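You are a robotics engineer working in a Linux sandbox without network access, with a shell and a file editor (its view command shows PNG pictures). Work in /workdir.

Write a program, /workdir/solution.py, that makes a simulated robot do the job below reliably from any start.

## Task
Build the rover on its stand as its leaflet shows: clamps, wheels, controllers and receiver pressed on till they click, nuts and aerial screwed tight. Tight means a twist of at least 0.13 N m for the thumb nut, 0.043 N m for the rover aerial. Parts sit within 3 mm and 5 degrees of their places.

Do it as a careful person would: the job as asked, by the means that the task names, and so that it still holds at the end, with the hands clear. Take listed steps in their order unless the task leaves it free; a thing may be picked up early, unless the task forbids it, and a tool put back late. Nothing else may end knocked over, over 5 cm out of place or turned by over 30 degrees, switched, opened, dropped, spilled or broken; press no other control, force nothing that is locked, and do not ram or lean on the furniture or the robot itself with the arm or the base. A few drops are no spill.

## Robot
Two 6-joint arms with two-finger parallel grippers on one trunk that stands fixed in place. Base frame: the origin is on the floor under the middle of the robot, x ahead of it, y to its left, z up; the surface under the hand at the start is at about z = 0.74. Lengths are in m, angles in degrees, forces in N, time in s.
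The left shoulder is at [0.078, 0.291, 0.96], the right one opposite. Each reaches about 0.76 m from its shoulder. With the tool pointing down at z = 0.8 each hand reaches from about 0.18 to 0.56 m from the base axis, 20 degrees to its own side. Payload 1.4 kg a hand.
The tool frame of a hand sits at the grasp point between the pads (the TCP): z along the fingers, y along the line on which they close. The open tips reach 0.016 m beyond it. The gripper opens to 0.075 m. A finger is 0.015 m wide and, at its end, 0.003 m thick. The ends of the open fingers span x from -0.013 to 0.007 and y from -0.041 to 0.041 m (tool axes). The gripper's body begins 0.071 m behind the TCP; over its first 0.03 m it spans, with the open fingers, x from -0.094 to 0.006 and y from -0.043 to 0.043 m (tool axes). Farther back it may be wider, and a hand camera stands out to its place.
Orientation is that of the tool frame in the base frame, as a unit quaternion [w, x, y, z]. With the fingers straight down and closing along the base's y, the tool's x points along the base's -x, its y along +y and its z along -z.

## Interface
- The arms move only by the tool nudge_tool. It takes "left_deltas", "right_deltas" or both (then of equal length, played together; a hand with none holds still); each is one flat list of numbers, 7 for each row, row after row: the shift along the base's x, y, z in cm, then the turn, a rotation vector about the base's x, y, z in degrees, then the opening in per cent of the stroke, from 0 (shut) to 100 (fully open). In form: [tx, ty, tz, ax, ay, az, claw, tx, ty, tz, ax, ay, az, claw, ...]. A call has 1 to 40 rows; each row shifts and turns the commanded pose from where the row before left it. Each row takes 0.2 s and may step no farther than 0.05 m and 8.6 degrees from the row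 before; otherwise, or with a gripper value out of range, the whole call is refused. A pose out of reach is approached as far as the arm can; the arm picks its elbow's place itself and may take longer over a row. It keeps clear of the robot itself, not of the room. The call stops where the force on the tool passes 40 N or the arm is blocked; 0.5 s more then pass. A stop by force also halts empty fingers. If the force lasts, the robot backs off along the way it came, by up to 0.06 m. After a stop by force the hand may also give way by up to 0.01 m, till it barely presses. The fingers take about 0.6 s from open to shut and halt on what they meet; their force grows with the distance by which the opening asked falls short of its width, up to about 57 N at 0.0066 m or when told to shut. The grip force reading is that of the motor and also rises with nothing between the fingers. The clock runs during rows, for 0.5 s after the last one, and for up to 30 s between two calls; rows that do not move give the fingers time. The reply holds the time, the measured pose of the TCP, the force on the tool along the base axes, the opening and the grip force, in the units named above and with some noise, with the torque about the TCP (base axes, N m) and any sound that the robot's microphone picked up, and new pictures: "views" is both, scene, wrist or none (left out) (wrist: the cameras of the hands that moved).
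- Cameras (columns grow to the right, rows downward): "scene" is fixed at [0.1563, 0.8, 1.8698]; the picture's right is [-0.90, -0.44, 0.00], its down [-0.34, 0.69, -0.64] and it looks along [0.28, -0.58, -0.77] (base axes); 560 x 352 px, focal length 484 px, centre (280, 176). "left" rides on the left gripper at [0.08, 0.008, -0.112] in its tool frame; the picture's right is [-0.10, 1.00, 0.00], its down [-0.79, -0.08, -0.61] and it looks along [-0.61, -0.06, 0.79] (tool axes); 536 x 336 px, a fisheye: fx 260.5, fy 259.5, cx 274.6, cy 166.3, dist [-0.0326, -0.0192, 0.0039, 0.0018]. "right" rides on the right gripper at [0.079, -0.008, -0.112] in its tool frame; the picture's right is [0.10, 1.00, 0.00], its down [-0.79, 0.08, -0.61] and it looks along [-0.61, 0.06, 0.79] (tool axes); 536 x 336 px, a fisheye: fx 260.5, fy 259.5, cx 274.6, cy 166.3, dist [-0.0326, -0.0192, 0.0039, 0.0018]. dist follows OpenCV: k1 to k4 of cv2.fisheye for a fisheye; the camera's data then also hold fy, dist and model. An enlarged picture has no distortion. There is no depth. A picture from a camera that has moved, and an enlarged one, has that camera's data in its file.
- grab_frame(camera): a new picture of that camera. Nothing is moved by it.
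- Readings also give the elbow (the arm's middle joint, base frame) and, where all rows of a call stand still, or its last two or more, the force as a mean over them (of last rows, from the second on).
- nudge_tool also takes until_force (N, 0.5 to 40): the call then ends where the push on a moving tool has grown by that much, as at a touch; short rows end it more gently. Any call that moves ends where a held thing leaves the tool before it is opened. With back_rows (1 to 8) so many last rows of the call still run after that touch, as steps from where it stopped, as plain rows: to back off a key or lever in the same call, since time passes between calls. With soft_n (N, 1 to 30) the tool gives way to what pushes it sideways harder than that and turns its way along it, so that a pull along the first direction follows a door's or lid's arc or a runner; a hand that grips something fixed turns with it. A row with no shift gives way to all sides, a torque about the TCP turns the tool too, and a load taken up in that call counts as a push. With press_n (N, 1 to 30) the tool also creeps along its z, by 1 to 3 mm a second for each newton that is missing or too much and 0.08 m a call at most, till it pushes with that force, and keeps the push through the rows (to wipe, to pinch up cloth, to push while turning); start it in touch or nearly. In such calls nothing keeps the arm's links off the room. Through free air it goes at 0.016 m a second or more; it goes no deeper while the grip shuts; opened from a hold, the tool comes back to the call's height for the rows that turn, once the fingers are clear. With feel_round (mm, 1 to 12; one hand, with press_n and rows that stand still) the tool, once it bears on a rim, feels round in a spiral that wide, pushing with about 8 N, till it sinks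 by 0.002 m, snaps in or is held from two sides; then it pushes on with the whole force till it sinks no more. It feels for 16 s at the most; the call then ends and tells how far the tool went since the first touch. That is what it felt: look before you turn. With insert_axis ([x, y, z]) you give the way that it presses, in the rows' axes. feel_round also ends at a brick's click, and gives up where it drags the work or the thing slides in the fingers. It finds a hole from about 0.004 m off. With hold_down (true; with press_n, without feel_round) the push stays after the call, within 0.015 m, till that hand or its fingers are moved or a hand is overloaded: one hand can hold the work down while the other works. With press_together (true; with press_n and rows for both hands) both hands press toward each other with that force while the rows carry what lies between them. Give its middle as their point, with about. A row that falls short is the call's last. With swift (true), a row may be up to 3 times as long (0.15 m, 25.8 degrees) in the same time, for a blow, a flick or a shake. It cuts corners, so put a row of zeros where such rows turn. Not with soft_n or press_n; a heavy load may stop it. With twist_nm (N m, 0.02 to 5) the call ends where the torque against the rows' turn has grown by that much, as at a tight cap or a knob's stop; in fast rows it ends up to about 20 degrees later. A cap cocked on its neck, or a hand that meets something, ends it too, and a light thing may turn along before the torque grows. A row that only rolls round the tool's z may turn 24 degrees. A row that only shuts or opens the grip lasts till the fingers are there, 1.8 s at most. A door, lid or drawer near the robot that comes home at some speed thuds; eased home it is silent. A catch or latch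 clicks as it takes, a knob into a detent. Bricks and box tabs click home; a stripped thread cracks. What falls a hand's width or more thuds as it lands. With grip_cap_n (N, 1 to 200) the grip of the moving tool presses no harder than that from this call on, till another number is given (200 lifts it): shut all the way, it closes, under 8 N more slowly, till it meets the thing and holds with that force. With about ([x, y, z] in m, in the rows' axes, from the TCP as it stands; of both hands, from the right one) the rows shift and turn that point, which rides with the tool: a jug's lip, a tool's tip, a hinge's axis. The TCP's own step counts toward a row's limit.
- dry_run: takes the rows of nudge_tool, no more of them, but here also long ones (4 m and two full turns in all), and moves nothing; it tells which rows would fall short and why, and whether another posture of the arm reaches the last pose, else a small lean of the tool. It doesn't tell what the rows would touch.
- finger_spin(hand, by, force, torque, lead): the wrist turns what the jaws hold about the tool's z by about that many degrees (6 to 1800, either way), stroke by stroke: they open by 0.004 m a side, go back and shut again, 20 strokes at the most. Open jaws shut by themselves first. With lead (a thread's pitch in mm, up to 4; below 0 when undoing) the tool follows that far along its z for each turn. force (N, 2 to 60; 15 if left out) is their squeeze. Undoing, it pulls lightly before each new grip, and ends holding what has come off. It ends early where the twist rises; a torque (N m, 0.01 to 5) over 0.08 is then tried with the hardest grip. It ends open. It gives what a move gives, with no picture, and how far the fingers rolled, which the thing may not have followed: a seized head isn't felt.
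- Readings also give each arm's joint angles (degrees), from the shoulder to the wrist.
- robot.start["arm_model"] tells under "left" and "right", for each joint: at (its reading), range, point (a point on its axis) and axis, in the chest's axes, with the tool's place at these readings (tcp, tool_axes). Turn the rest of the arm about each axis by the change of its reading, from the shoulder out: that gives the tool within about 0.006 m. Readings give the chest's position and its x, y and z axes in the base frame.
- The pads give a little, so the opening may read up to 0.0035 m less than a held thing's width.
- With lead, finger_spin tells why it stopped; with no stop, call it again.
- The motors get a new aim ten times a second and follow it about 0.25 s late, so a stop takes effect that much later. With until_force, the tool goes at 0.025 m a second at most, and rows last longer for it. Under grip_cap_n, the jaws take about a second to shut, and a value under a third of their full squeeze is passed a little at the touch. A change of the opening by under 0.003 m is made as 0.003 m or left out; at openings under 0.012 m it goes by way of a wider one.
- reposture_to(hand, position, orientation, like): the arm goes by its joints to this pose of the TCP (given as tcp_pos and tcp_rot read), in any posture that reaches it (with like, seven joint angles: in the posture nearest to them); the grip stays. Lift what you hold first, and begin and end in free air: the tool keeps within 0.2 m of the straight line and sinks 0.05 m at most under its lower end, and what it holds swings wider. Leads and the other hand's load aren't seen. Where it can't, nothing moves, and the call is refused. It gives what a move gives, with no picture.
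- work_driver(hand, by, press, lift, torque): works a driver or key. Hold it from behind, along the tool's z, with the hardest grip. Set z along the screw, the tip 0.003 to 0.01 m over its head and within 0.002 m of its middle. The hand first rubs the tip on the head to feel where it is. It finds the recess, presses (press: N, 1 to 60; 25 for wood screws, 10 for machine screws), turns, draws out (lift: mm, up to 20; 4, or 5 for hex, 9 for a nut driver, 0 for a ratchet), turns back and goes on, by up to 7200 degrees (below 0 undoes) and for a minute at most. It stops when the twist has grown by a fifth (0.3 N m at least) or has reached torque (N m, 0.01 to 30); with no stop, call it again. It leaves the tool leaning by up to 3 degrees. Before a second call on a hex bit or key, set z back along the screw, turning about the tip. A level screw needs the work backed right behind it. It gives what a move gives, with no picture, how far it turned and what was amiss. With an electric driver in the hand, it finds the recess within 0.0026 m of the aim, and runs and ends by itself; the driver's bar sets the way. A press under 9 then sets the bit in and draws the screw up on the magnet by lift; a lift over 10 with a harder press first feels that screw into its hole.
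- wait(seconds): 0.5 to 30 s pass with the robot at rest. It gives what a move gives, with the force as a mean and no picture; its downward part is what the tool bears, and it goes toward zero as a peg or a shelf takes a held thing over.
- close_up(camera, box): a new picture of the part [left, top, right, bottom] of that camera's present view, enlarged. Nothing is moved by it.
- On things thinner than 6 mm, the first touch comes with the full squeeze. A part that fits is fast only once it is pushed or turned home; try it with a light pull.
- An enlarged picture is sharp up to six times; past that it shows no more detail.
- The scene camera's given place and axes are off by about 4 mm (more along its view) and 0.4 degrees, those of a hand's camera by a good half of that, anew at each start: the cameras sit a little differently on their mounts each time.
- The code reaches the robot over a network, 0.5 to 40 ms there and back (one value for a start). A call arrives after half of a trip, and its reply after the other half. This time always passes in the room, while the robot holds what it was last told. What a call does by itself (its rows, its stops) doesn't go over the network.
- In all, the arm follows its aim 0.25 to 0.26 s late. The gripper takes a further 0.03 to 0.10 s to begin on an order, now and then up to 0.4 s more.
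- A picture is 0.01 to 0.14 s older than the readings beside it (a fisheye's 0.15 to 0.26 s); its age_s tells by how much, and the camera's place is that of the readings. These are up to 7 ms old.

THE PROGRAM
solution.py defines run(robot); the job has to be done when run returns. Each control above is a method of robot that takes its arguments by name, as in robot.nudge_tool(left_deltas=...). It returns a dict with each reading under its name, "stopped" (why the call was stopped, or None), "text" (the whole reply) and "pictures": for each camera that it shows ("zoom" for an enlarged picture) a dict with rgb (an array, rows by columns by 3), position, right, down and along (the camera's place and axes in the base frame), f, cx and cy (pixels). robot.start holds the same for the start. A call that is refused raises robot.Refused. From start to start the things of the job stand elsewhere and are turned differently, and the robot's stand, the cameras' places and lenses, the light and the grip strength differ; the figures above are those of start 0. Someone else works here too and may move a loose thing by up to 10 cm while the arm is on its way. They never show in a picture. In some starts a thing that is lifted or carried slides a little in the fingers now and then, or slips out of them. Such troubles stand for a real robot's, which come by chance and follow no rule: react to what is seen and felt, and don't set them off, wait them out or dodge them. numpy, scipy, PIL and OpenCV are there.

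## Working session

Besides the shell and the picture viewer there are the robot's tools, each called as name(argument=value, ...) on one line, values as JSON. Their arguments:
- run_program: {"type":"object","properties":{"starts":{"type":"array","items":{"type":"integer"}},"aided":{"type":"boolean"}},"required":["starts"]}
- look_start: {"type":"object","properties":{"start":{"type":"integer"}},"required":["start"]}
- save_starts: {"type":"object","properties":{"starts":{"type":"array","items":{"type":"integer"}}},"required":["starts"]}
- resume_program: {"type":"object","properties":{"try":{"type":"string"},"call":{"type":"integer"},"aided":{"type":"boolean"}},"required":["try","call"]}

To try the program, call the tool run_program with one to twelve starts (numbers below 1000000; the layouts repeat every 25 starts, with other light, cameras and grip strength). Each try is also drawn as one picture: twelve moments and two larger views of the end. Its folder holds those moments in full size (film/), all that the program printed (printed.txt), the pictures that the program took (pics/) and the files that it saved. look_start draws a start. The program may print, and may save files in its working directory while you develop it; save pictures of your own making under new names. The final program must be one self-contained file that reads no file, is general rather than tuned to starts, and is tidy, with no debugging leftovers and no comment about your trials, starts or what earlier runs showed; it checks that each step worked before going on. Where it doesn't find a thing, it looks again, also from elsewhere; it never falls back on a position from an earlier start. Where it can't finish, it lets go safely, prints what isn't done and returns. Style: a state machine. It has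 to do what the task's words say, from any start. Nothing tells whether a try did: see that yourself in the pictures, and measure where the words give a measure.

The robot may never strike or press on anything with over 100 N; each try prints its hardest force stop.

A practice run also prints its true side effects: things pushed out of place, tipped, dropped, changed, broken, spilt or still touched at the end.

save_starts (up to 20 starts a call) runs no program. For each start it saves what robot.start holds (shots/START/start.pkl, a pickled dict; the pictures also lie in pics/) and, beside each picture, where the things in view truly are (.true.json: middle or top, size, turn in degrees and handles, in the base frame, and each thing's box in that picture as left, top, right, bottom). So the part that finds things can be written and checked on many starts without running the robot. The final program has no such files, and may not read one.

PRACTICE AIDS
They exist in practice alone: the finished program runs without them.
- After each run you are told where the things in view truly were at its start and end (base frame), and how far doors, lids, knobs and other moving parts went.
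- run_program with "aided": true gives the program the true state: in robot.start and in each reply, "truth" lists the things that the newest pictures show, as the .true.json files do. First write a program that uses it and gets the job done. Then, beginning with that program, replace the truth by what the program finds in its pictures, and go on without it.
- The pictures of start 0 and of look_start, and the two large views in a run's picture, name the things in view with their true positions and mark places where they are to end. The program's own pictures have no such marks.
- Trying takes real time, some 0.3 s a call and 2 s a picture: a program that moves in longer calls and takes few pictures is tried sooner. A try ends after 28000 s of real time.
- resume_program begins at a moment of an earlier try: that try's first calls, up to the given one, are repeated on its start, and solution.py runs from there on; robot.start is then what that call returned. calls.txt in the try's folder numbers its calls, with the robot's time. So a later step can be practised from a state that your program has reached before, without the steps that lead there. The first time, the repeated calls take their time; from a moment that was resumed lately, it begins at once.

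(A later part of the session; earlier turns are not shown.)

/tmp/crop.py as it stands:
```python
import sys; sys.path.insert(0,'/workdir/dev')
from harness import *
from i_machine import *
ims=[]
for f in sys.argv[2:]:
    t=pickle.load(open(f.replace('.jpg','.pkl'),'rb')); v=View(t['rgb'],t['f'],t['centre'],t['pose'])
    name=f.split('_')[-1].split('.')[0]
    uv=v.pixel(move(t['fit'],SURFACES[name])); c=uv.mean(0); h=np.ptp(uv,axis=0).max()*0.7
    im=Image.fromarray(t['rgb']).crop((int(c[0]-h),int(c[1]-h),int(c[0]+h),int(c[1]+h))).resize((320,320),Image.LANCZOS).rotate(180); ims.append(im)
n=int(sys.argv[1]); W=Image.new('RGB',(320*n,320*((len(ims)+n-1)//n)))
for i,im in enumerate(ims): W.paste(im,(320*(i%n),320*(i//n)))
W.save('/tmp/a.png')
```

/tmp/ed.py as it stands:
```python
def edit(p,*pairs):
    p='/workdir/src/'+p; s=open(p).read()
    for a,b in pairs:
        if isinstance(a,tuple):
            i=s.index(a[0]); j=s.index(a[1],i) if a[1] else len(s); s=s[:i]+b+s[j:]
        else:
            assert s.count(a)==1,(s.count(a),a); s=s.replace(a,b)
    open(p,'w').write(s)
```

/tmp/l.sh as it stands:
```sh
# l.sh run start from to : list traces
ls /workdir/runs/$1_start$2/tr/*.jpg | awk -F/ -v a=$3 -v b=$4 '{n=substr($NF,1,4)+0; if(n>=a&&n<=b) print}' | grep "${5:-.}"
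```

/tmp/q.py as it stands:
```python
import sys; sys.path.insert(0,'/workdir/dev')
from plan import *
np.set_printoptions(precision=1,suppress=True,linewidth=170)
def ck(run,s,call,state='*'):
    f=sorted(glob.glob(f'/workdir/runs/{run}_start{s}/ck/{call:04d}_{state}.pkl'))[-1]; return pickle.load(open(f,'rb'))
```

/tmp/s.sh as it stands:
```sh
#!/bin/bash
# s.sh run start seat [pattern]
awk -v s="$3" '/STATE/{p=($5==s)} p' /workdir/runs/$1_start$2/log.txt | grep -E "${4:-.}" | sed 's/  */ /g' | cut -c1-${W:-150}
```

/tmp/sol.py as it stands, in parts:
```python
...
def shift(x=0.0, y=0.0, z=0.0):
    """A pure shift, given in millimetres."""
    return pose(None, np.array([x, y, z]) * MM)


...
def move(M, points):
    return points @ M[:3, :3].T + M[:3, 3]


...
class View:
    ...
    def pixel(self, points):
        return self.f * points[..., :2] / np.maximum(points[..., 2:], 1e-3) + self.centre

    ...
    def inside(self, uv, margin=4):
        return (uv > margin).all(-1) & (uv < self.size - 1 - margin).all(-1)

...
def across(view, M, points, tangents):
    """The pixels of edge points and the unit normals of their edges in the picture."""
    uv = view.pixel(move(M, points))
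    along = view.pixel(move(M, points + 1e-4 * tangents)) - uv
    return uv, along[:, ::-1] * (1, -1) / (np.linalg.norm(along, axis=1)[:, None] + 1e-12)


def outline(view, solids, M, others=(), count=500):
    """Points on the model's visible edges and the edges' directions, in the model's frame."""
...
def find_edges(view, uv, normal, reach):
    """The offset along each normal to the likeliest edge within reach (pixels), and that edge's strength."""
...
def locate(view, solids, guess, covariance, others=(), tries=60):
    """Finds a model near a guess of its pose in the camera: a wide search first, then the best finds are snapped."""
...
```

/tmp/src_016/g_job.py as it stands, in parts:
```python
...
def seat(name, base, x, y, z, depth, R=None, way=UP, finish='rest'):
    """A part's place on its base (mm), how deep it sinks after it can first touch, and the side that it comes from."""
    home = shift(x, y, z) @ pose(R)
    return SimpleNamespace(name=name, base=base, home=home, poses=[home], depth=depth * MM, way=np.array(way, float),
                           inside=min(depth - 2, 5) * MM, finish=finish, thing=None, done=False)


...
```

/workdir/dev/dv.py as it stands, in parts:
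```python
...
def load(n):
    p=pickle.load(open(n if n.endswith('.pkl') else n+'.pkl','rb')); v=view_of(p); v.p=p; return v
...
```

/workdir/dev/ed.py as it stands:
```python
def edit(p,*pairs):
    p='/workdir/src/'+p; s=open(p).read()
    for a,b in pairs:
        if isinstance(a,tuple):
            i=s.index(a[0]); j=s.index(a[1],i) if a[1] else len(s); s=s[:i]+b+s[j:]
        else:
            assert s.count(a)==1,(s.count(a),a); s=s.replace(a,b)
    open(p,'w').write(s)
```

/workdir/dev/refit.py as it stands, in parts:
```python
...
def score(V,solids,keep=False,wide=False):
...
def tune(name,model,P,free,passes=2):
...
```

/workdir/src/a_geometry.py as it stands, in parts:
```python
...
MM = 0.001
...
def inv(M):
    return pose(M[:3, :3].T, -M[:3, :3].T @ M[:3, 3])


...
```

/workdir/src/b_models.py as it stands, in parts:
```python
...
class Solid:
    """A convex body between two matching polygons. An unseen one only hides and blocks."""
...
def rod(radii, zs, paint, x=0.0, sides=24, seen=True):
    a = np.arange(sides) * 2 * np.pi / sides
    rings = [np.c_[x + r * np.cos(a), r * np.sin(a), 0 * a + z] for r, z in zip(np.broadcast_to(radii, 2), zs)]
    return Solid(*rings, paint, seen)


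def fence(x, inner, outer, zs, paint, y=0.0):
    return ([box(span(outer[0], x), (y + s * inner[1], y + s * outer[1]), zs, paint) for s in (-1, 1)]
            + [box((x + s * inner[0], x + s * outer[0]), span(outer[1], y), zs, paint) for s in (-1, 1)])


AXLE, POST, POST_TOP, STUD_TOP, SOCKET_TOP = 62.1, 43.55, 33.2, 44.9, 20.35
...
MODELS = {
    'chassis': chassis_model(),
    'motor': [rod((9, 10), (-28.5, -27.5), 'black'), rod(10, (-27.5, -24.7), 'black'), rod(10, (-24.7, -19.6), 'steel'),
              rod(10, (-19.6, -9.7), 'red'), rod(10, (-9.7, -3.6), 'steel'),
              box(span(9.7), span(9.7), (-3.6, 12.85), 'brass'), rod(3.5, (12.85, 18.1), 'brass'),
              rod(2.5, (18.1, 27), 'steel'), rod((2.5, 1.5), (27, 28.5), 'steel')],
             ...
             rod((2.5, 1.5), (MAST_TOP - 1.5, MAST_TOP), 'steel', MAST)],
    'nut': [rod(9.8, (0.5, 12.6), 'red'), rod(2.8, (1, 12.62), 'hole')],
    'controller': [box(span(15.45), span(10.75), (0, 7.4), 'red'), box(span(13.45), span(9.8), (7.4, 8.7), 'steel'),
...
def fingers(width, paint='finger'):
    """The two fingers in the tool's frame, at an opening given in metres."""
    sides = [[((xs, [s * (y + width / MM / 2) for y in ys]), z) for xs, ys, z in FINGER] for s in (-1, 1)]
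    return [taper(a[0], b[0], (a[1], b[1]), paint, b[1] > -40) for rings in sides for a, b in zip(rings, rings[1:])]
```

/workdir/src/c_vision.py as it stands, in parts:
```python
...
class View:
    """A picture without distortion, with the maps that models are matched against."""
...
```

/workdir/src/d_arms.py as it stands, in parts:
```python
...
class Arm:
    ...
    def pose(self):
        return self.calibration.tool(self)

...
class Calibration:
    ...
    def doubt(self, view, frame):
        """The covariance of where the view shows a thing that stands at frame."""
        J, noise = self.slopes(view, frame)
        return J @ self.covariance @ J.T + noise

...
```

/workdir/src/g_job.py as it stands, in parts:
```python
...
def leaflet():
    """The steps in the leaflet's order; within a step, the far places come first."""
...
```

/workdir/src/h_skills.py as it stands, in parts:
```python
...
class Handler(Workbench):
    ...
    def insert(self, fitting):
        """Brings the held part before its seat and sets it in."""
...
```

View /tmp/a.png

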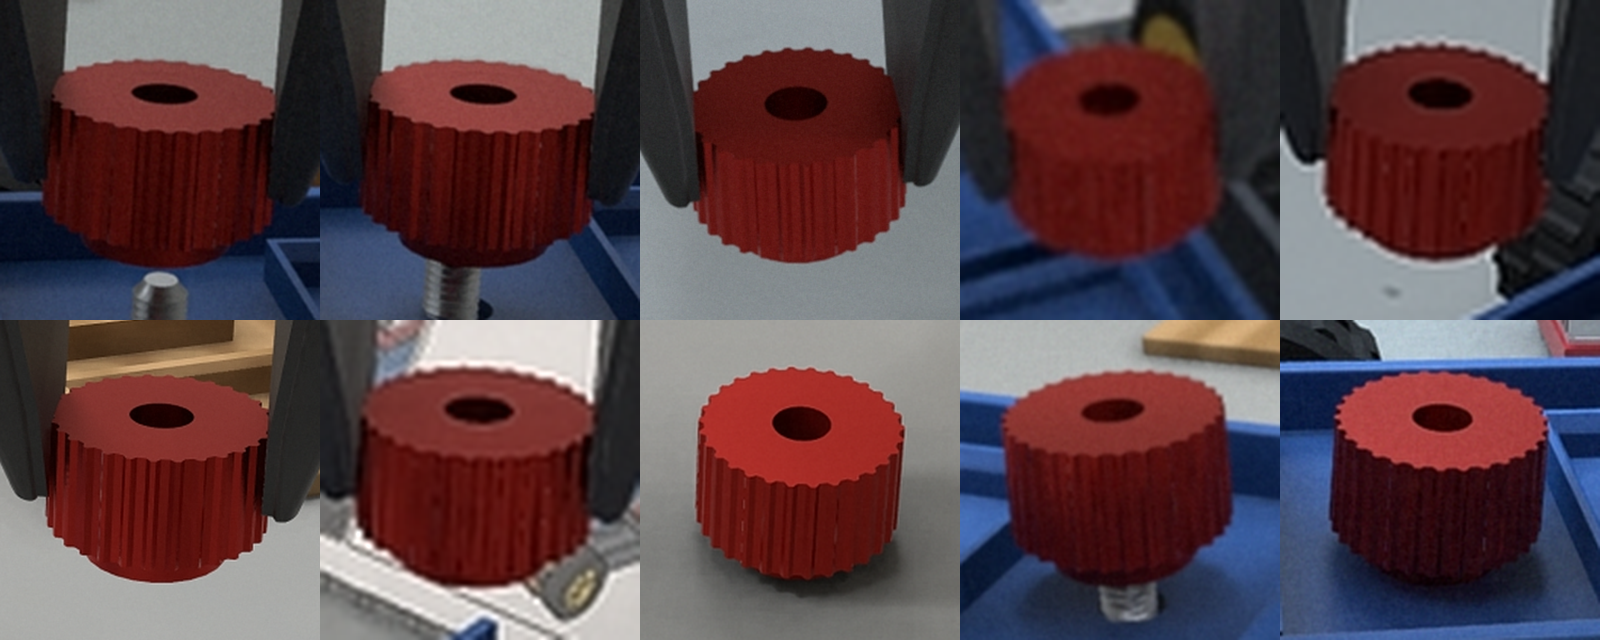

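```bash
cd /workdir/dev; cat > /tmp/t.py <<'E'
import sys; sys.path.insert(0,'/workdir/dev')
import refit; from refit import *
def views(name,runs='028',most=36,least=0.6):
    out=[]
    for d in sorted(glob.glob(f'/workdir/runs/{runs}_start*')):
        state=None; seen=set()
        for line in open(d+'/log.txt'):
            m=re.match(r'\[(\d+) \d+s\] (.*)',line)
            if not m: continue
            n,t=int(m[1]),m[2].split()
            if t[0]=='STATE': state=t[1]
            if t[0]=='see' and t[1]==name and n not in seen:
                seen.add(n)
                if state in('take',) and float(t[3])>least and float(t[5])>0.5: out.append(f'{d}/tr/{n:04d}_{name}.pkl')
    out=[out[int(i)] for i in np.linspace(0,len(out)-1,min(most,len(out)))]
    V=[]
    for f in out:
        p=pickle.load(open(f,'rb')); V.append([View(p['rgb'],p['f'],p['centre'],p['pose']),p['fit'],[(fingers(round(p['width'],4)),p['tool'])]])
    return V
refit.views=views
mod=lambda z0,z1,h,c:[rod(9.85,(z0,z1),'red'),rod(c,(0,z0),'red'),rod(h,(1,z1+.02),'hole')]
tune('nut',mod,dict(z0=3,z1=13,h=2.85,c=7.2),['z0','z1','h','c'])
E
time python /tmp/t.py; cat /workdir/src/c_vision.py | sed -n 95,267p
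```

```text
nut 36 start [0.52 0.86]
[0.6  0.93] {'z0': 3.3, 'z1': 13, 'h': 2.85, 'c': 6.3}
[0.63 0.94] {'z0': 3.15, 'z1': 13, 'h': 2.7, 'c': 6.15}
[0.64 0.94] {'z0': 3.15, 'z1': 13, 'h': 2.8, 'c': 6.15}


def view_of(picture):
    return View(picture['rgb'], picture['f'], (picture['cx'], picture['cy']), camera_pose(picture))


def cast(bodies, rays):
    """Depth, normal and paint where camera rays (z = 1) first meet bodies: (solids, pose in the camera)."""
    depth, normal, paint = np.full(len(rays), 9.0), np.zeros((len(rays), 3)), np.full(len(rays), '', 'U8')
    unit = rays / np.linalg.norm(rays, axis=1)[:, None]
    for solids, M in bodies:
        eye, local = inv(M)[:3, 3], rays @ M[:3, :3]
        for s in solids:
            c = move(M, s.centre)
            near = np.nonzero(c @ c - (unit @ c) ** 2 < s.radius ** 2)[0]
            if len(near):
                slope = local[near] @ s.normals.T
                t = (s.offsets - s.normals @ eye) / np.where(np.abs(slope) < 1e-12, 1e-12, slope)
                enter = np.where(slope < 0, t, -np.inf)
                face, first = enter.argmax(1), enter.max(1)
                hit = (first < np.where(slope >= 0, t, np.inf).min(1)) & (first > 0) & (first < depth[near] - 1e-6)
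                k = near[hit]
                depth[k], normal[k], paint[k] = first[hit], s.normals[face[hit]] @ M[:3, :3].T, s.paint
    return depth, normal, paint


def across(view, M, points, tangents):
    """The pixels of edge points and the unit normals of their edges in the picture."""
    uv = view.pixel(move(M, points))
    along = view.pixel(move(M, points + 1e-4 * tangents)) - uv
    return uv, along[:, ::-1] * (1, -1) / (np.linalg.norm(along, axis=1)[:, None] + 1e-12)


def outline(view, solids, M, others=(), count=500):
    """Points on the model's visible edges and the edges' directions, in the model's frame."""
    eye = inv(M)[:3, 3]
    ends = []
    for s in solids:
        if s.seen:
            front = s.normals @ eye > s.offsets
            one, two = front[s.edges[:, 2]], front[s.edges[:, 3]]
            ends.append(s.corners[s.edges[(one != two) | (one & s.sharp), :2]])
    A, B = np.vstack(ends).transpose(1, 0, 2)
    length = np.clip(np.linalg.norm(view.pixel(move(M, B)) - view.pixel(move(M, A)), axis=1), 1e-6, 1000)
    total = np.cumsum(length)
    marks = np.arange(0.5, total[-1], max(3.0, total[-1] / (12 * count)))
    e = np.searchsorted(total, marks)
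    points = B[e] + ((total[e] - marks) / length[e])[:, None] * (A - B)[e]
    tangents = (B - A)[e] / np.linalg.norm((B - A)[e], axis=1)[:, None]
    uv, normal = across(view, M, points, tangents)
    z = move(M, points)[:, 2]
    keep = np.nonzero(view.inside(uv) & (z > 0.02))[0]
    keep = keep[np.linspace(0, len(keep) - 1, min(len(keep), 3 * count)).astype(int)]
    points, tangents, uv, normal, z = points[keep], tangents[keep], uv[keep], normal[keep], z[keep]
    hits = cast([(solids, M), *others], view.ray(np.vstack([uv, uv - normal, uv + normal])))
    depth, facing, paint = (a.reshape((3, len(points)) + a.shape[1:]) for a in hits)
    differ = ((np.abs(depth[1] - depth[2]) > 12 * z / view.f) | ((facing[1] * facing[2]).sum(1) < 0.85)
              | (paint[1] != paint[2]))
    keep = (depth[0] > z - 0.2 * MM) & differ & (paint[1:] != 'finger').all(0)
    return points[keep], tangents[keep]


def patches(view, solids, M, others=(), count=150):
    """Points spread over the model's visible painted faces (in its frame), and the number of their paint."""
    uv = view.pixel(move(M, np.vstack([s.corners for s in solids])))
    low, high = np.clip(uv.min(0), 0, view.size), np.clip(uv.max(0), 0, view.size)
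    step = max(np.sqrt(np.prod(high - low) / (2.5 * count)), 1.0)
    grid = np.stack(np.meshgrid(*[np.arange(a, b + 1, step) for a, b in zip(low, high)]), -1).reshape(-1, 2)
    rays = view.ray(grid)
    depth, _, paint = cast([(solids, M)], rays)
    keep = np.isin(paint, PAINTS) & (depth < cast(others, rays)[0])
    return move(inv(M), rays[keep] * depth[keep, None]), np.array([PAINTS.index(p) for p in paint[keep]], int)


def paint_match(view, solids, M, others=()):
    """How well the picture has the model's paints where the model is (0 to 1); small patches count extra."""
    points, paint = patches(view, solids, M, others, 400)
    if len(points) < 5:
        return 0.0
    u, v = np.clip(np.round(view.pixel(move(M, points))), 0, view.size - 1).astype(int).T
    return float(np.average(view.paints()[paint, v, u], weights=np.bincount(paint)[paint] ** -0.6))


def find_edges(view, uv, normal, reach):
    """The offset along each normal to the likeliest edge within reach (pixels), and that edge's strength."""
    steps = np.arange(-np.ceil(reach) - 2, np.ceil(reach) + 2.5)
    along = normal[:, ::-1] * (1, -1)
    grid = (uv[:, None, None] + normal[:, None, None] * steps[:, None, None]
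            + along[:, None, None] * np.arange(-3, 3.1, 1.5)[:, None])
    profile = cv2.remap(view.tone, grid.reshape(len(uv), -1, 2).astype(np.float32), None, cv2.INTER_LINEAR,
                        borderMode=cv2.BORDER_REPLICATE).reshape(grid.shape[:3] + (3,)).mean(2)
    g = np.linalg.norm(profile[:, 2:] - profile[:, :-2], axis=2)
    peak = (g[:, 1:-1] >= g[:, :-2]) & (g[:, 1:-1] >= g[:, 2:])
    k = (peak * np.minimum(g[:, 1:-1], 1.5) * np.exp(-(steps[2:-2] / reach) ** 2)).argmax(1)
    i = np.arange(len(uv))
    a, b, c = g[i, k], g[i, k + 1], g[i, k + 2]
    return steps[k + 2] + np.clip(0.5 * (a - c) / np.minimum(a - 2 * b + c, -1e-6), -1, 1), b * peak[i, k]


class Fit:
    """A model's pose in the camera, what the edges tell about it, and the share of them that was found."""

    def __init__(self, M, information=None, found=0.0, surprise=0.0):
        self.pose, self.information, self.found, self.surprise = M, information, found, surprise

    def merit(self):
        return self.found - 0.004 * self.surprise


def snap(view, solids, M, guess, covariance, others=(), reaches=(6, 5, 4, 3, 3, 2, 2)):
    """Pulls a model from the pose M onto the picture's edges, held by the guess and its covariance."""
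    prior = np.linalg.inv(covariance)
    for i, reach in enumerate(reaches):
        if i in (0, len(reaches) - 3):
            points, tangents = outline(view, solids, M, others)
            if len(points) < 12:
                return Fit(M)
        uv, normal = across(view, M, points, tangents)
        offset, strength = find_edges(view, uv, normal, reach)
        p = move(M, points)
        slope = np.c_[normal, -(normal * p[:, :2]).sum(1) / p[:, 2]] @ M[:3, :3] * (view.f / p[:, 2:])
        J = np.c_[np.cross(points, slope) * np.pi / 180, slope * MM]
        noise = np.hypot(0.4, 0.12 * MM * view.f / p[:, 2]) * np.sqrt(max(1.0, len(p) / 80))
        weight = np.minimum(strength / 0.6, 1) ** 2 / (1 + (2.5 * offset / reach) ** 2) ** 2 / noise ** 2
        information = J.T @ (J * weight[:, None])
        away = six_numbers(inv(guess) @ M)
        M = M @ small_pose(np.linalg.solve(information + prior, J.T @ (weight * offset) - prior @ away))
    close = np.abs(offset) < np.maximum(1.0, 0.25 * MM * view.f / p[:, 2])
    return Fit(M, information, float(np.mean(close & (strength > 0.25))), float(away @ prior @ away))


def slide(view, M, edges, faces, cell, reach):
    """The best shift (pixels) within reach of a model's edges and paints over the picture, and its score."""
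    maps = view.maps(cell)
    uv, normal = across(view, M, *edges)
    direction = np.round(np.arctan2(normal[:, 1], normal[:, 0]) / np.pi * DIRECTIONS).astype(int) % DIRECTIONS
    layer = np.r_[direction, DIRECTIONS + faces[1]]
    weight = np.r_[np.full(len(uv), 1 / max(len(uv), 1)), np.full(len(faces[1]), 0.4 / max(len(faces[1]), 1))]
    u, v = np.round((np.vstack([uv, view.pixel(move(M, faces[0]))]) + 0.5) / cell - 0.5).astype(int).T
    steps = np.arange(-int(reach / cell) - 1, int(reach / cell) + 2)
    rows = np.clip(v[:, None] + steps, 0, maps.shape[1] - 1)
    columns = np.clip(u[:, None] + steps, 0, maps.shape[2] - 1)
    score = np.tensordot(weight, maps[layer[:, None, None], rows[:, :, None], columns[:, None, :]], 1)
    score -= 0.04 * (steps[:, None] ** 2 + steps ** 2) / steps[-1] ** 2
    j, i = np.unravel_index(score.argmax(), score.shape)
    return np.array([steps[i], steps[j]]) * cell, score[j, i]


def locate(view, solids, guess, covariance, others=(), tries=60):
    """Finds a model near a guess of its pose in the camera: a wide search first, then the best finds are snapped."""
    edges = outline(view, solids, guess, others, 150)
    if len(edges[0]) < 12:
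        return Fit(guess)
    faces = patches(view, solids, guess, others, 80)
    middle = edges[0].mean(0)
    draws = np.random.default_rng(0).multivariate_normal(np.zeros(6), covariance, tries, method='eigh')
    poses = [guess] + [guess @ small_pose(x) for x in draws]
    home = view.pixel(move(guess, middle))
    reach = 2.6 * np.std([view.pixel(move(M, middle)) - home for M in poses], axis=0).max() + 4
    cell = int(np.clip(reach / 14, 2, 6))

    def centred(M, target):
        p = move(M, middle)
        return pose(None, view.ray(target) * p[2] - p) @ M

    finds = []
    for M in poses:
        step, score = slide(view, centred(M, home), edges, faces, cell, reach)
        finds.append((score, centred(M, home + step)))
    finds.sort(key=lambda f: -f[0])
    reaches = (3 * cell + 2, 2 * cell + 2, 2 * cell, 5, 4, 3, 3, 2, 2)
    best = max((snap(view, solids, M, guess, covariance, others, reaches) for _, M in finds[:5]), key=Fit.merit)
    return max([best, snap(view, solids, best.pose, guess, covariance, others)], key=Fit.merit)
real	1m5.267s
user	1m14.421s
sys	0m1.327s
```

```bash
cd /workdir/dev; python - <<'E'
from ed import edit
edit('b_models.py',("'nut': [rod(9.8, (0.5, 12.6), 'red'), rod(2.8, (1, 12.62), 'hole')],","'nut': [rod(9.85, (3.15, 13), 'red'), rod(6.15, (0, 3.15), 'red'), rod(2.8, (1, 13.02), 'hole')],"))
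E
cat > /tmp/bias.py <<'E'
exec(open('/tmp/q.py').read())
import collections
np.set_printoptions(precision=1,suppress=True)
R=collections.defaultdict(list); run=os.environ.get('RUN','028')
for d in sorted(glob.glob(f'/workdir/runs/{run}_start*')):
    lines=open(d+'/log.txt').read().split('\n'); state=None; last=None; tr=False
    for line in lines:
        m=re.match(r'\[(\d+) \d+s\] (.*)',line)
        if not m: continue
        n,t=int(m[1]),m[2].split()
        if t[0]=='aim': last=n
        if t[0]=='STATE':
            if state=='fit' and t[1]=='check' and last:
                k,name=int(t[2]),t[3]; seat=leaflet()[k]
                try:
                    P=[pickle.load(open(f,'rb')) for f in sorted(glob.glob(f'{d}/tr/{last:04d}*_{name}.pkl'),key=len)]
                    B=pickle.load(open(f'{d}/tr/{last:04d}_{seat.base if name!="nut" else "chassis"}.pkl','rb'))
                except Exception as e: state=t[1]; continue
                p=P[0]; v=View(p['rgb'],p['f'],p['centre'],p['pose']); base=B['fit']@(shift(z=POST_TOP) if name=='nut' else np.eye(4))
                M=p['fit']; free=None
                if name in os.environ.get('FREE','').split():
                    o=[(fingers(round(p['width'],4)),p['tool'])]
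                    f=locate(v,MODELS[name],M,doubt([3,3,3,4,4,4]),o,25); free=f.pose
                    M=locate(v,MODELS[name],p['guess'],doubt([0.7,1,0.7,1,0.5,1],inv(p['guess'])@p['tool']@pose(None,PAD)),o,15).pose
                def rel(M):
                    X=inv(base)@M; ray=X[:3,3]-inv(base)[:3,3]; el=np.degrees(np.arcsin(-(ray@seat.way)/np.linalg.norm(ray))); ray-=seat.way*(ray@seat.way); ray/=np.linalg.norm(ray)
                    e=(X-np.mean(seat.poses,0))[:3,3]/MM; return np.array([e@ray,e@np.cross(seat.way,ray),e@seat.way,el])
                R[name].append((d[-2:],k,rel(M),None if free is None else rel(free)))
            state=t[1]
for name,r in R.items():
    A=np.array([x[2] for x in r]); print(name,len(r),'median',np.median(A,0),'mad',1.48*np.median(np.abs(A-np.median(A,0)),0))
    if r[0][3] is not None:
        F=np.array([x[3] for x in r]); print('   free',np.median(F,0),1.48*np.median(np.abs(F-np.median(F,0)),0))
        if os.environ.get('V'):
            for x in r: print('     ',*x)
E
FREE="nut receiver controller aerial" V=1 python /tmp/bias.py
```

```text
motor 48 median [-0.3  0.1  0.5 32.3] mad [ 1.   0.5  0.6 14.4]
clamp 17 median [ 0.5 -0.6 -2.6 11.2] mad [1.7 0.3 0.4 3.7]
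wheel 47 median [-0.8  0.3 -1.   2.4] mad [1.1 1.  0.5 1.2]
battery 12 median [-1.4 -0.2  1.2 28.4] mad [0.3 0.3 0.7 4.8]
deck 11 median [ 0.2  0.1  0.4 20.7] mad [ 0.4  0.7  0.4 11.6]
nut 25 median [-0.3  0.3 -0.  22.8] mad [ 0.6  0.5  0.6 13. ]
   free [-1.   0.3  0.5 23.2] [ 0.9  0.5  0.5 13.3]
      50 12 [-0.5  0.1 -0.1 18.5] [-1.2  0.1  0.1 18.5]
      50 13 [-6.2  0.8  1.2 24.6] [-8.6  0.7  2.1 24.6]
      50 13 [-4.2  0.3 -3.1 30.8] [-13.1   0.3   1.1  31.1]
      52 12 [ 1.9  0.5 -0.1 14. ] [ 0.1  0.4  0.2 14.1]
      52 13 [ 0.1  0.9 -0.1 12.8] [-0.4  0.9 -0.  12.8]
      53 12 [-0.1  0.6 -1.9 22.8] [-10.7   0.6   1.5  23.2]
      53 13 [-1.   0.1  2.6 23.6] [-3.1  0.3  3.3 23.6]
      54 12 [-0.1 -0.1 -0.  19.2] [-0.7 -0.1  0.1 19.2]
      54 13 [-0.3  1.1  0.2 32.5] [-0.7  1.1  0.5 32.5]
      55 12 [-1.1  1.1  0.4 32.6] [-1.3  1.1  0.5 32.6]
      55 13 [-1.3  0.2  0.4 32.1] [-2.   0.2  0.8 32.2]
      56 12 [ 1.3  0.3 -5.  36. ] [-11.5   0.4   2.6  36.5]
      56 12 [ 2.6 -0.6 -5.7 35.9] [-11.5  -1.1   2.6  36.5]
      56 12 [-0.9  1.1  0.2 27.3] [-0.9  1.1  0.2 27.3]
      56 13 [-0.4  0.8  3.1 58.2] [-1.4  1.   4.3 58.3]
      57 12 [-0.7 -0.6  0.3 35.1] [-0.4 -0.5  0.3 35.1]
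      57 13 [ 0.9 -0.1 -0.1 21. ] [-1.  -0.1  0.5 21.1]
      58 12 [-0.6  0.  -0.1 17. ] [-1.8  0.   0.2 17.1]
      58 13 [ 0.5  0.3  0.1 16. ] [-0.5  0.3  0.3 16. ]
      59 12 [-0.4 -0.1  0.4 18.8] [-1.  -0.   0.6 18.8]
      59 13 [ 1. -0. -0. 12.] [-0.4 -0.   0.1 12.1]
      60 12 [ 0.1  0.5 -0.4 13.7] [-0.5  0.4 -0.3 13.7]
      60 13 [-0.2  0.3 -0.5 33. ] [-1.5  0.3  0.2 33.1]
      61 12 [-0.2  0.3  0.1 12.4] [-0.4  0.3  0.1 12.4]
      61 13 [-0.3  0.6  0.3 16.7] [-0.8  0.6  0.5 16.7]
controller 18 median [ 0.  -0.2  1.3 28.5] mad [0.3 0.2 0.3 7.1]
   free [ 0.1 -0.2  1.4 28.6] [0.4 0.2 0.3 7.2]
      50 14 [-0.7 -0.   1.6 24.8] [-0.8 -0.1  2.  24.7]
      52 14 [-0.1 -0.3  1.5 25.2] [ 0.  -0.3  1.7 25.1]
      52 15 [ 0.3 -0.3  0.9 28.5] [ 0.2 -0.3  1.1 28.5]
      53 14 [ 0.2  0.3  1.2 23.8] [ 0.7  0.4  1.5 23.6]
      53 15 [ 0.3 -0.1  1.2 19.5] [ 0.6 -0.2  1.1 19.5]
      54 14 [-0.5 -0.2  1.4 24.8] [-0.2 -0.3  1.4 24.8]
      54 15 [-3.6  1.3  1.8 19.9] [-3.7  1.2  2.1 19.8]
      55 14 [ 0.1  0.2  1.5 38.9] [ 0.4  0.2  1.3 38.9]
      55 15 [-0.3 -0.2  1.3 44.7] [ 0.1 -0.3  1.4 44.6]
      57 14 [ 0.2 -0.3  1.5 40. ] [-0.2 -0.3  1.7 40. ]
      57 15 [-0.6 -0.3  1.8 39. ] [-0.2 -0.3  1.6 39. ]
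      58 14 [ 0.7  0.2  1.2 28.6] [ 0.3  0.2  1.2 28.6]
      59 14 [ 0.2  0.2  1.2 27.8] [ 0.5  0.2  1.2 27.7]
      59 15 [-0.  -0.2  1.2 29.1] [ 0.  -0.2  1.2 29.1]
      60 14 [ 0.4  0.1  1.4 28.9] [ 0.4  0.1  1.4 28.9]
      60 15 [ 0.2 -0.3  1.2 33.4] [ 0.2 -0.3  1.2 33.3]
      61 14 [-0.  -0.2  1.2 20.8] [-0.  -0.2  1.2 20.8]
      61 15 [-0.1  0.1  1.8 49.9] [ 0.2  0.   1.7 49.8]
receiver 9 median [-0.9 -0.2  2.1 32.3] mad [ 1.5  0.6  0.2 25.8]
   free [-0.1  0.   1.6 32.3] [ 1.1  0.7  0.8 25.6]
      50 16 [ 0.2  0.7  1.8 32.3] [ 0.5  0.7  1.6 32.3]
      53 16 [-0.1 -0.5  2.1 39.5] [-0.2 -0.5  2.1 39.5]
      54 16 [-1.9 -0.1  1.9  6. ] [15.6  0.5  1.6  5.4]
      55 16 [-0.9 -0.2  1.8 13. ] [12.4 -1.2  0.  12.5]
      57 16 [-0.3  0.2  2.2 36.4] [-0.1  0.2  2.1 36.3]
      58 16 [-2.2 -0.6  3.9 49.7] [ 0.4 -0.5  1.5 49.6]
      59 16 [-1.1 -0.9  2.1  6.8] [-0.8 -1.4  4.   6.1]
      60 16 [ 2.3 -0.8 -1.8  5. ] [-6.6  0.1 -0.8  4.9]
      61 16 [-2.8  0.   2.2 49.5] [-2.8  0.   2.2 49.5]
aerial 8 median [ 0.1  0.  -0.7 14.7] mad [1.8 0.3 0.5 3.1]
   free [-0.   0.  -0.6 14.6] [1.5 0.2 0.3 3.1]
      50 17 [ 0.1  0.2 -0.6 11.7] [-0.9  0.1 -0.5 11.8]
      52 17 [ 0.2 -0.6 -0.1 11.8] [-1.6 -0.5  0.1 11.9]
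      53 17 [ 2.4  0.3 -1.  14.6] [ 1.1  0.3 -0.7 14.6]
      55 17 [-2.3 -0.3 -2.3 10.7] [ 2.8 -0.3 -0.7  9.8]
      58 17 [ 0.3  0.1 -0.8 14.8] [ 0.5  0.1 -0.8 14.7]
      59 17 [-1.4  0.1 -0.3 16. ] [-1.   0.1 -0.4 16. ]
      60 17 [ 1.  -0.2 -0.8 14.7] [ 1.  -0.2 -0.8 14.7]
      61 17 [-2.4 -0.   0.5 24.1] [-0.6 -0.  -0.2 24.1]
```

```bash
cd /workdir; for s in 53 55 58 61; do echo == $s; W=125 /tmp/s.sh 028 $s 16 'STATE fit|ROUTE|grip|aim|dipped|twisted|TROUBLE|press|TEXT' | sed 's/room.*//' | head -19; done
```

```text
== 53
[1048 1865s] ROUTE left 33.8 1.38 [305.22 294.32 743.17]
[1051 1875s] ROUTE left 33.8 1.41 [305.9 296.59 742.58]
[1057 1883s] grip 33.0 for 33.8 [-0.11 0.09 -0.13 0.87 0.36 0.15]
[1060 1886s] STATE fit 16 receiver
[1063 1892s] aim 34.45 [-1.13 1.61 0. ] 
[1065 1898s] aim 7.45 [-0.51 0.21 0. ] 
[1071 1907s] dipped [-0.96 2.03 0.72]
[1074 1911s] twisted [-0.02 0.1 0.01 2.79 -0.77 1.44]
[1077 1913s] aim 2.6 [-1.43 0.41 0. ] 
[1081 1921s] dipped [-2.19 2.16 1.11]
[1084 1925s] twisted [ 0.21 -0.09 0.01 2.71 0.61 1.83]
[1087 1927s] aim 2.57 [-1.24 0.31 0. ] 
[1099 1941s] aim 2.74 [-1.23 0.19 0. ] 
[1108 1953s] dipped [ 7.57 10.54 3.36]
[1111 1957s] twisted [ 0.12 0.24 -0.38 -0.49 1.24 2.06]
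[1114 1959s] aim 2.57 [-1.29 -0.17 0. ] 
[1122 1968s] dipped [-2.29 0.7 3.77]
[1125 1973s] twisted [ 0.14 0.2 -0.06 2.48 0.1 2. ]
[1128 1974s] aim 2.64 [-1.28 0.37 0. ] 
== 55
[1020 1805s] ROUTE left 33.8 staged 0.95 [575.38 7.32 742.44]
[1023 1818s] ROUTE left 33.8 staged 0.95 [576.45 9.53 742. ]
[1028 1826s] grip 32.6 for 33.8 [-0.16 0.07 0.09 1.36 -0.39 0.26]
[1038 1842s] ROUTE right 33.8 0.73 [441.38 -0.91 740.51]
[1041 1851s] ROUTE right 33.8 0.73 [441.76 -3.34 740.51]
[1046 1858s] grip 32.6 for 33.8 [-0.02 -0.15 -0.02 0.2 -0.03 -0.44]
[1049 1861s] STATE fit 16 receiver
[1051 1865s] aim 33.35 [-1.23 1.33 0. ] 
[1053 1869s] aim 10.63 [-3.45 0.45 0. ] 
[1058 1877s] dipped [-1.49 2.72 5.96]
[1061 1882s] twisted [ 0.83 0.3 -0.09 1.62 4.55 3.14]
[1064 1883s] aim 2.66 [-2.07 0.17 0. ] 
[1069 1891s] dipped [-1.17 1.15 2.69]
[1072 1895s] twisted [ 0.35 0.34 -0.06 2.55 2.23 2.08]
[1075 1897s] aim 2.68 [-1.92 0.22 0. ] 
[1090 1913s] aim 2.59 [-1.32 -0.05 0. ] 
[1096 1922s] dipped [2.69 1.52 1.24]
[1099 1927s] twisted [ 0.42 0.35 -0.28 -1.66 0.84 2.21]
[1102 1928s] aim 2.4 [-1.24 -0.29 0. ] 
== 58
[1332 2387s] ROUTE left 33.8 staged 0.77 [545.71 280.86 741.86]
[1335 2427s] ROUTE left 33.8 staged 0.77 [544.44 285.35 742.25]
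[1340 2434s] grip 33.0 for 33.8 [-0. 0.38 -0.22 0.17 0.08 -1.31]
[1350 2452s] ROUTE right 33.8 0.73 [399.85 -29.47 740.79]
[1353 2460s] ROUTE right 33.8 0.73 [398.7 -31.27 741.73]
[1360 2469s] grip 32.8 for 33.8 [-0.01 0.01 0.08 0.02 -0.8 0.32]
[1363 2472s] STATE fit 16 receiver
[1365 2476s] aim 34.12 [-1.86 1.06 0. ] 
[1367 2481s] aim 8.14 [-1.32 0.3 0. ] 
[1371 2488s] dipped [-2.63 2.38 1.92]
[1374 2493s] twisted [ 0.35 -0.05 -0.19 1.78 1.89 1.51]
[1377 2494s] aim 2.39 [-1.38 0.1 0. ] 
[1380 2502s] dipped [2.24 1.79 1. ]
[1383 2506s] twisted [-0.03 0.45 -0.2 -3.3 0.77 1.72]
[1386 2508s] aim 3.26 [-2.67 -0.3 0. ] 
[1406 2530s] aim 2.54 [-2.26 -0.71 0. ] 
[1412 2540s] dipped [1.99 0.09 4.59]
[1415 2544s] twisted [ 0.59 0.25 -0.01 -2.06 1.25 1.62]
[1418 2546s] aim 3.14 [-3.14 -0.88 0. ] 
== 61
[1241 2106s] ROUTE left 33.8 staged 0.86 [394.95 301.28 741.46]
[1245 2121s] ROUTE left 33.8 staged 0.85 [397.11 296.01 740.11]
[1250 2129s] grip 32.9 for 33.8 [ 0. 0.1 -0.2 -0.1 0.17 -0.1 ]
[1260 2144s] ROUTE right 33.8 0.73 [437.57 -36.45 740.86]
[1263 2153s] ROUTE right 33.8 0.73 [437.12 -35.33 741.46]
[1269 2161s] grip 32.9 for 33.8 [ 0.04 -0.06 -0.08 0.43 -0.21 -0.62]
[1272 2164s] STATE fit 16 receiver
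[1274 2167s] aim 35.12 [-5.02 -5.08 0. ] 
[1276 2172s] aim 8.21 [ 0.29 -2.34 0. ] 
[1282 2181s] dipped [2.64 1.98 4.14]
[1285 2186s] twisted [ 0.32 -0.02 -0.06 -2.61 1.42 3.47]
[1288 2187s] aim 2.52 [-1.49 -0.32 0. ] 
[1292 2196s] dipped [1.15 2.3 1.97]
[1295 2200s] twisted [ 0.37 0.08 0.17 -1.49 1.6 2.1 ]
[1298 2202s] aim 2.6 [-1.66 -0.4 0. ] 
[1317 2221s] aim 3.98 [-2.81 -0.79 0. ] 
[1321 2229s] dipped [-1.38 2.32 2.78]
[1324 2233s] twisted [ 0.33 -0.4 0.15 2.25 2.06 2.11]
[1327 2235s] aim 2.61 [-2.44 -0.24 0. ] 
```

```bash
cd /workdir; grep -h "MISFIT receiver" runs/028_start*/log.txt | sed 's/  */ /g'; grep -h "MISFIT controller" runs/028_start*/log.txt | sed 's/  */ /g' | head -8; cat > /tmp/t.py <<'E'
exec(open('/tmp/q.py').read())
import collections
Z=collections.defaultdict(list)
for f in sorted(glob.glob('/workdir/runs/028_start*/ck/*_take.pkl')):
    w=pickle.load(open(f,'rb')); t=w.chosen
    if t.rest is not None: Z[t.name].append(((t.pose[2,3]-TABLE-t.rest[2,3])/MM,f[19:26]))
for k,z in Z.items(): z=np.array([a for a,b in z]); print(k,len(z),np.round([np.median(z),1.48*np.median(abs(z-np.median(z))),z.min(),z.max()],2))
E
python /tmp/t.py; python /tmp/crop.py 5 runs/028_start53/tr/1060_receiver.jpg runs/028_start53/tr/1065_receiver.jpg runs/028_start53/tr/1077_receiver.jpg runs/028_start55/tr/1049_receiver.jpg runs/028_start55/tr/1064_receiver.jpg runs/028_start58/tr/1363_receiver.jpg runs/028_start58/tr/1377_receiver.jpg $(/tmp/l.sh 028 59 600 1900 receiver | tail -7 | awk 'NR%3==1')
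```

```text
[2239 3661s] MISFIT receiver [-0.56 -0.74 1.16] 0.81 0.71
[1356 2249s] MISFIT receiver [-1.08 -0.02 0.96] 1.05 0.73
[1193 2067s] MISFIT receiver [-0.35 0.89 1.43] 0.61 0.5
[1595 2875s] MISFIT receiver [-1.01 0.03 2.17] 0.63 0.62
[1607 2896s] MISFIT receiver [-1.1 0.4 1.51] 0.65 0.73
[1252 2150s] MISFIT receiver [-0.87 -0.03 0.73] 0.47 0.81
[976 1692s] MISFIT receiver [-1.28 -0.48 0.85] 1.05 0.69
[2132 3480s] MISFIT receiver [-0.49 0.67 1.72] 1.09 0.7
[1270 2018s] MISFIT receiver [-0.6 0.24 1.69] 0.41 0.67
[1283 2048s] MISFIT receiver [-1.35 -0.29 1.7 ] 0.19 0.8
[1467 2406s] MISFIT receiver [-0.53 -0.12 1.84] 0.44 0.72
[1478 2430s] MISFIT receiver [-1.15 -0.59 1.66] 0.95 0.62
[1468 2421s] MISFIT receiver [-2.06 -0.02 0.56] 1.26 0.85
[1769 2982s] MISFIT controller [-0.62 -0.06 0.36] 1.47 0.68
[1259 2096s] MISFIT controller [-0.19 -0.08 0.33] 0.47 0.55
[1317 2190s] MISFIT controller [-0.14 -0.03 0.4 ] 0.64 0.66
[998 1780s] MISFIT controller [-0.51 0.06 0.23] 1.45 0.62
[1048 1865s] MISFIT controller [-0.28 -0.06 0.04] 1.34 0.65
[1268 2382s] MISFIT controller [-0.43 -0.06 0.17] 1.34 0.88
[1303 2444s] MISFIT controller [ 0.38 -0.38 -0.2 ] 0.26 0.51
[938 1674s] MISFIT controller [-0.45 -0.03 0.38] 1.46 0.71
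motor 70 [-0.8  0.8 -2.8  2.2]
clamp 35 [-1.1  1.  -2.7  1.8]
wheel 52 [ 2.   1.3 -6.7  8.3]
battery 14 [ 0.8  0.7 -2.1  5.7]
deck 17 [ 0.5  1.4 -1.6  3. ]
nut 36 [-0.1  1.2 -4.1  4.7]
controller 45 [ 0.8  1.3 -2.6  4.6]
receiver 37 [ 2.   1.  -0.1  4.5]
aerial 15 [ 1.1  2.4 -2.   4.9]
```

View /tmp/a.png

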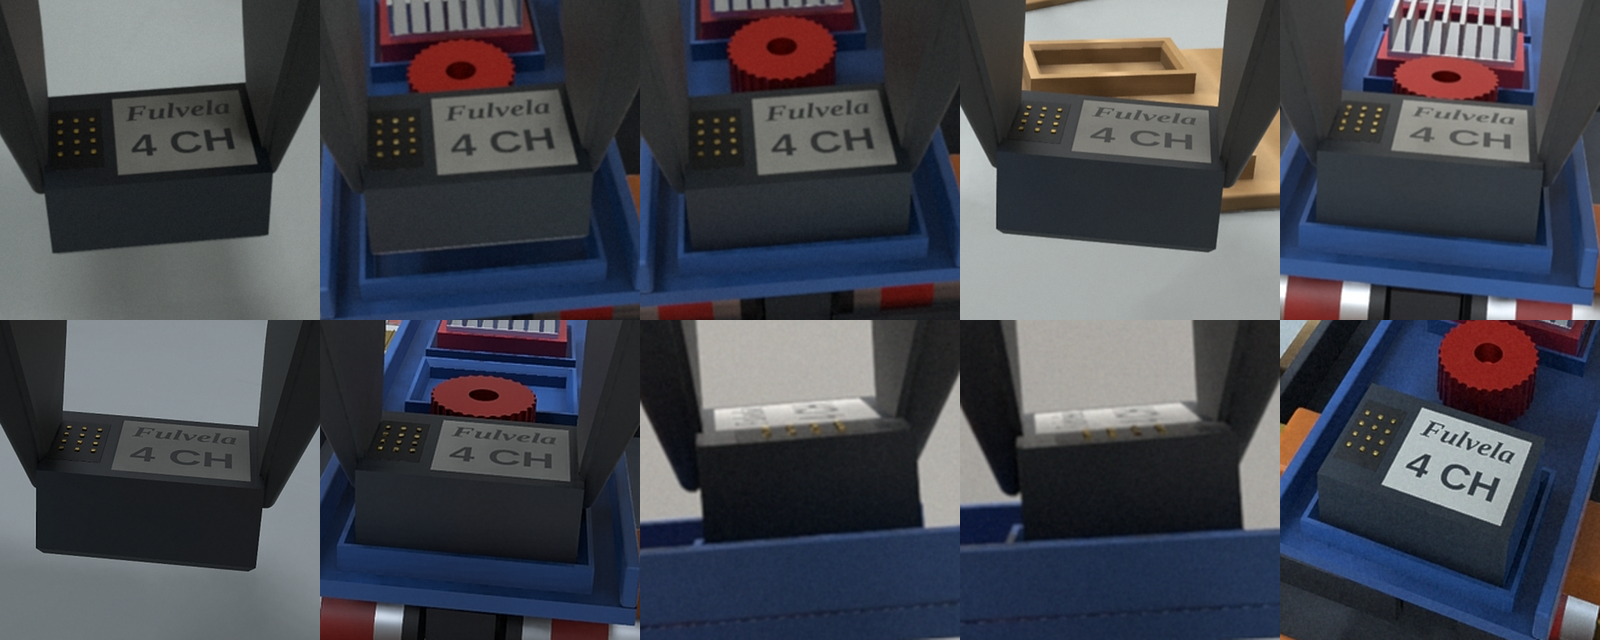

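```bash
cd /workdir/dev; cat > /tmp/sc.py <<'E'
exec(open('/tmp/q.py').read())
import collections
np.set_printoptions(precision=3,suppress=True)
def scaled(solids,k): return [Solid(*np.split(s.corners*k/MM,2),s.paint,s.seen) for s in solids]
def files(name,states,run='028'):
    out=[]
    for d in sorted(glob.glob(f'/workdir/runs/{run}_start*')):
        state=None; seen=set(); first=False
        for line in open(d+'/log.txt'):
            m=re.match(r'\[(\d+) \d+s\] (.*)',line)
            if not m: continue
            n,t=int(m[1]),m[2].split()
            if t[0]=='STATE': state=t[1]; first=True
            if t[0]=='grip': first=False
            if t[0]=='see' and t[1]==name and n not in seen and first:
                seen.add(n)
                if state in states and float(t[3])>0.6 and float(t[5])>0.5: out.append(f'{d}/tr/{n:04d}_{name}.pkl')
    return out
if __name__=='__main__':
  for name in sys.argv[1:]:
    F=files(name,('take',)); F=[F[int(i)] for i in np.linspace(0,len(F)-1,min(24,len(F)))]; R=[]
    for f in F:
        p=pickle.load(open(f,'rb')); v=View(p['rgb'],p['f'],p['centre'],p['pose']); o=[(fingers(round(p['width'],4)),p['tool'])]
        fit=locate(v,MODELS[name],p['fit'],doubt([2,2,2,5,5,5]),o,25); W=p['pose']@fit.pose
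        low=move(W,np.array([[0,0,0.]]))[0,2]-TABLE-({'wheel':32.3*MM,'aerial':2.7*MM}.get(name) or KINDS[name].rests[0][2,3])
        cam=p['pose'][2,3]-W[2,3]
        R.append((low/MM,1+low/cam,fit.found,np.linalg.norm(fit.pose[:3,3])/MM))
    R=np.array(R); print(name,len(R),np.median(R,0),1.48*np.median(abs(R-np.median(R,0)),0))
E
python /tmp/sc.py motor clamp wheel nut & python /tmp/sc.py battery deck controller receiver aerial; wait
```

```text
motor 24 [ -0.176   0.999   0.871 169.484] [ 0.64   0.006  0.039 26.511]
clamp 24 [ -1.358   0.989   0.901 173.631] [ 1.277  0.012  0.092 23.905]
wheel 24 [  1.661   1.015   0.929 178.142] [1.68  0.012 0.026 7.809]
nut 24 [  0.832   1.008   0.965 164.806] [1.334 0.014 0.031 3.568]
battery 14 [  0.396   1.003   0.974 170.368] [0.682 0.008 0.023 6.668]
deck 14 [  0.583   1.006   0.706 168.791] [ 1.778  0.019  0.055 11.594]
controller 24 [  1.199   1.009   0.905 170.936] [1.131 0.007 0.047 8.651]
receiver 24 [  2.082   1.017   0.997 174.141] [1.055 0.004 0.005 5.252]
aerial 15 [  1.167   1.008   0.843 169.547] [ 3.968  0.054  0.077 13.73 ]
```

```bash
cd /workdir/dev; cat > /tmp/t.py <<'E'
import sys; sys.path.insert(0,'/workdir/dev')
exec(open('/tmp/sc.py').read().split("if __name__")[0])
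import refit
from refit import tune
def views(name):
    F=files(name,('take','inspect','check')); V=[]
    for f in F:
        p=pickle.load(open(f,'rb')); v=View(p['rgb'],p['f'],p['centre'],p['pose'])
        c=move(p['fit'],np.array([-0.0715,0,0.007]))
        if v.inside(v.pixel(c),25) and c[2]<0.2 and int(f.split('/')[-1][:4])<1100: V.append([v,p['fit'],[(fingers(round(p['width'],4)),p['tool'])]])
    return [V[int(i)] for i in np.linspace(0,len(V)-1,min(20,len(V)))]
refit.views=views
D=MODELS['deck']
def mod(x,a,b,w,h): return D[:11]+fence(x,(a,b),(a+w,b+w),(DECK_FLOOR,h),'blue')+D[15:]
V=views('deck'); print(len(V)); refit.score(V,D,True,True)
P=dict(x=-71.45,a=10.85,b=17.3,w=2.2,h=7.3)
def sc(P):
    S=[]; m=mod(**P); part=m[11:15]
    for v,M,o in V:
        pts,tan=outline(v,m,M,o,3000); k=(pts[:,0]<-0.056)&(pts[:,0]>-0.0868)&(abs(pts[:,1])<0.022)
        if k.sum()<20: continue
        uv,n=across(v,M,pts[k],tan[k]); off,st=find_edges(v,uv,n,3); S.append(np.mean(np.exp(-(off/0.9)**2)*np.minimum(st/0.5,1)))
    return np.mean(S)
best=sc(P); print(best)
for step in (0.5,0.3,0.15,0.1):
    for k in P:
        for sign in (1,-1):
            while True:
                Q=dict(P); Q[k]=round(P[k]+sign*step,3); s=sc(Q)
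                if s>best+0.001: P,best=Q,s
                else: break
    print(best,P)
E
time python /tmp/t.py
```

```text
20
0.5359460596857463
0.5359460596857463 {'x': -71.45, 'a': 10.85, 'b': 17.3, 'w': 2.2, 'h': 7.3}
0.5359460596857463 {'x': -71.45, 'a': 10.85, 'b': 17.3, 'w': 2.2, 'h': 7.3}
0.5359460596857463 {'x': -71.45, 'a': 10.85, 'b': 17.3, 'w': 2.2, 'h': 7.3}
0.5359460596857463 {'x': -71.45, 'a': 10.85, 'b': 17.3, 'w': 2.2, 'h': 7.3}
real	0m29.044s
user	0m29.464s
sys	0m1.052s
```

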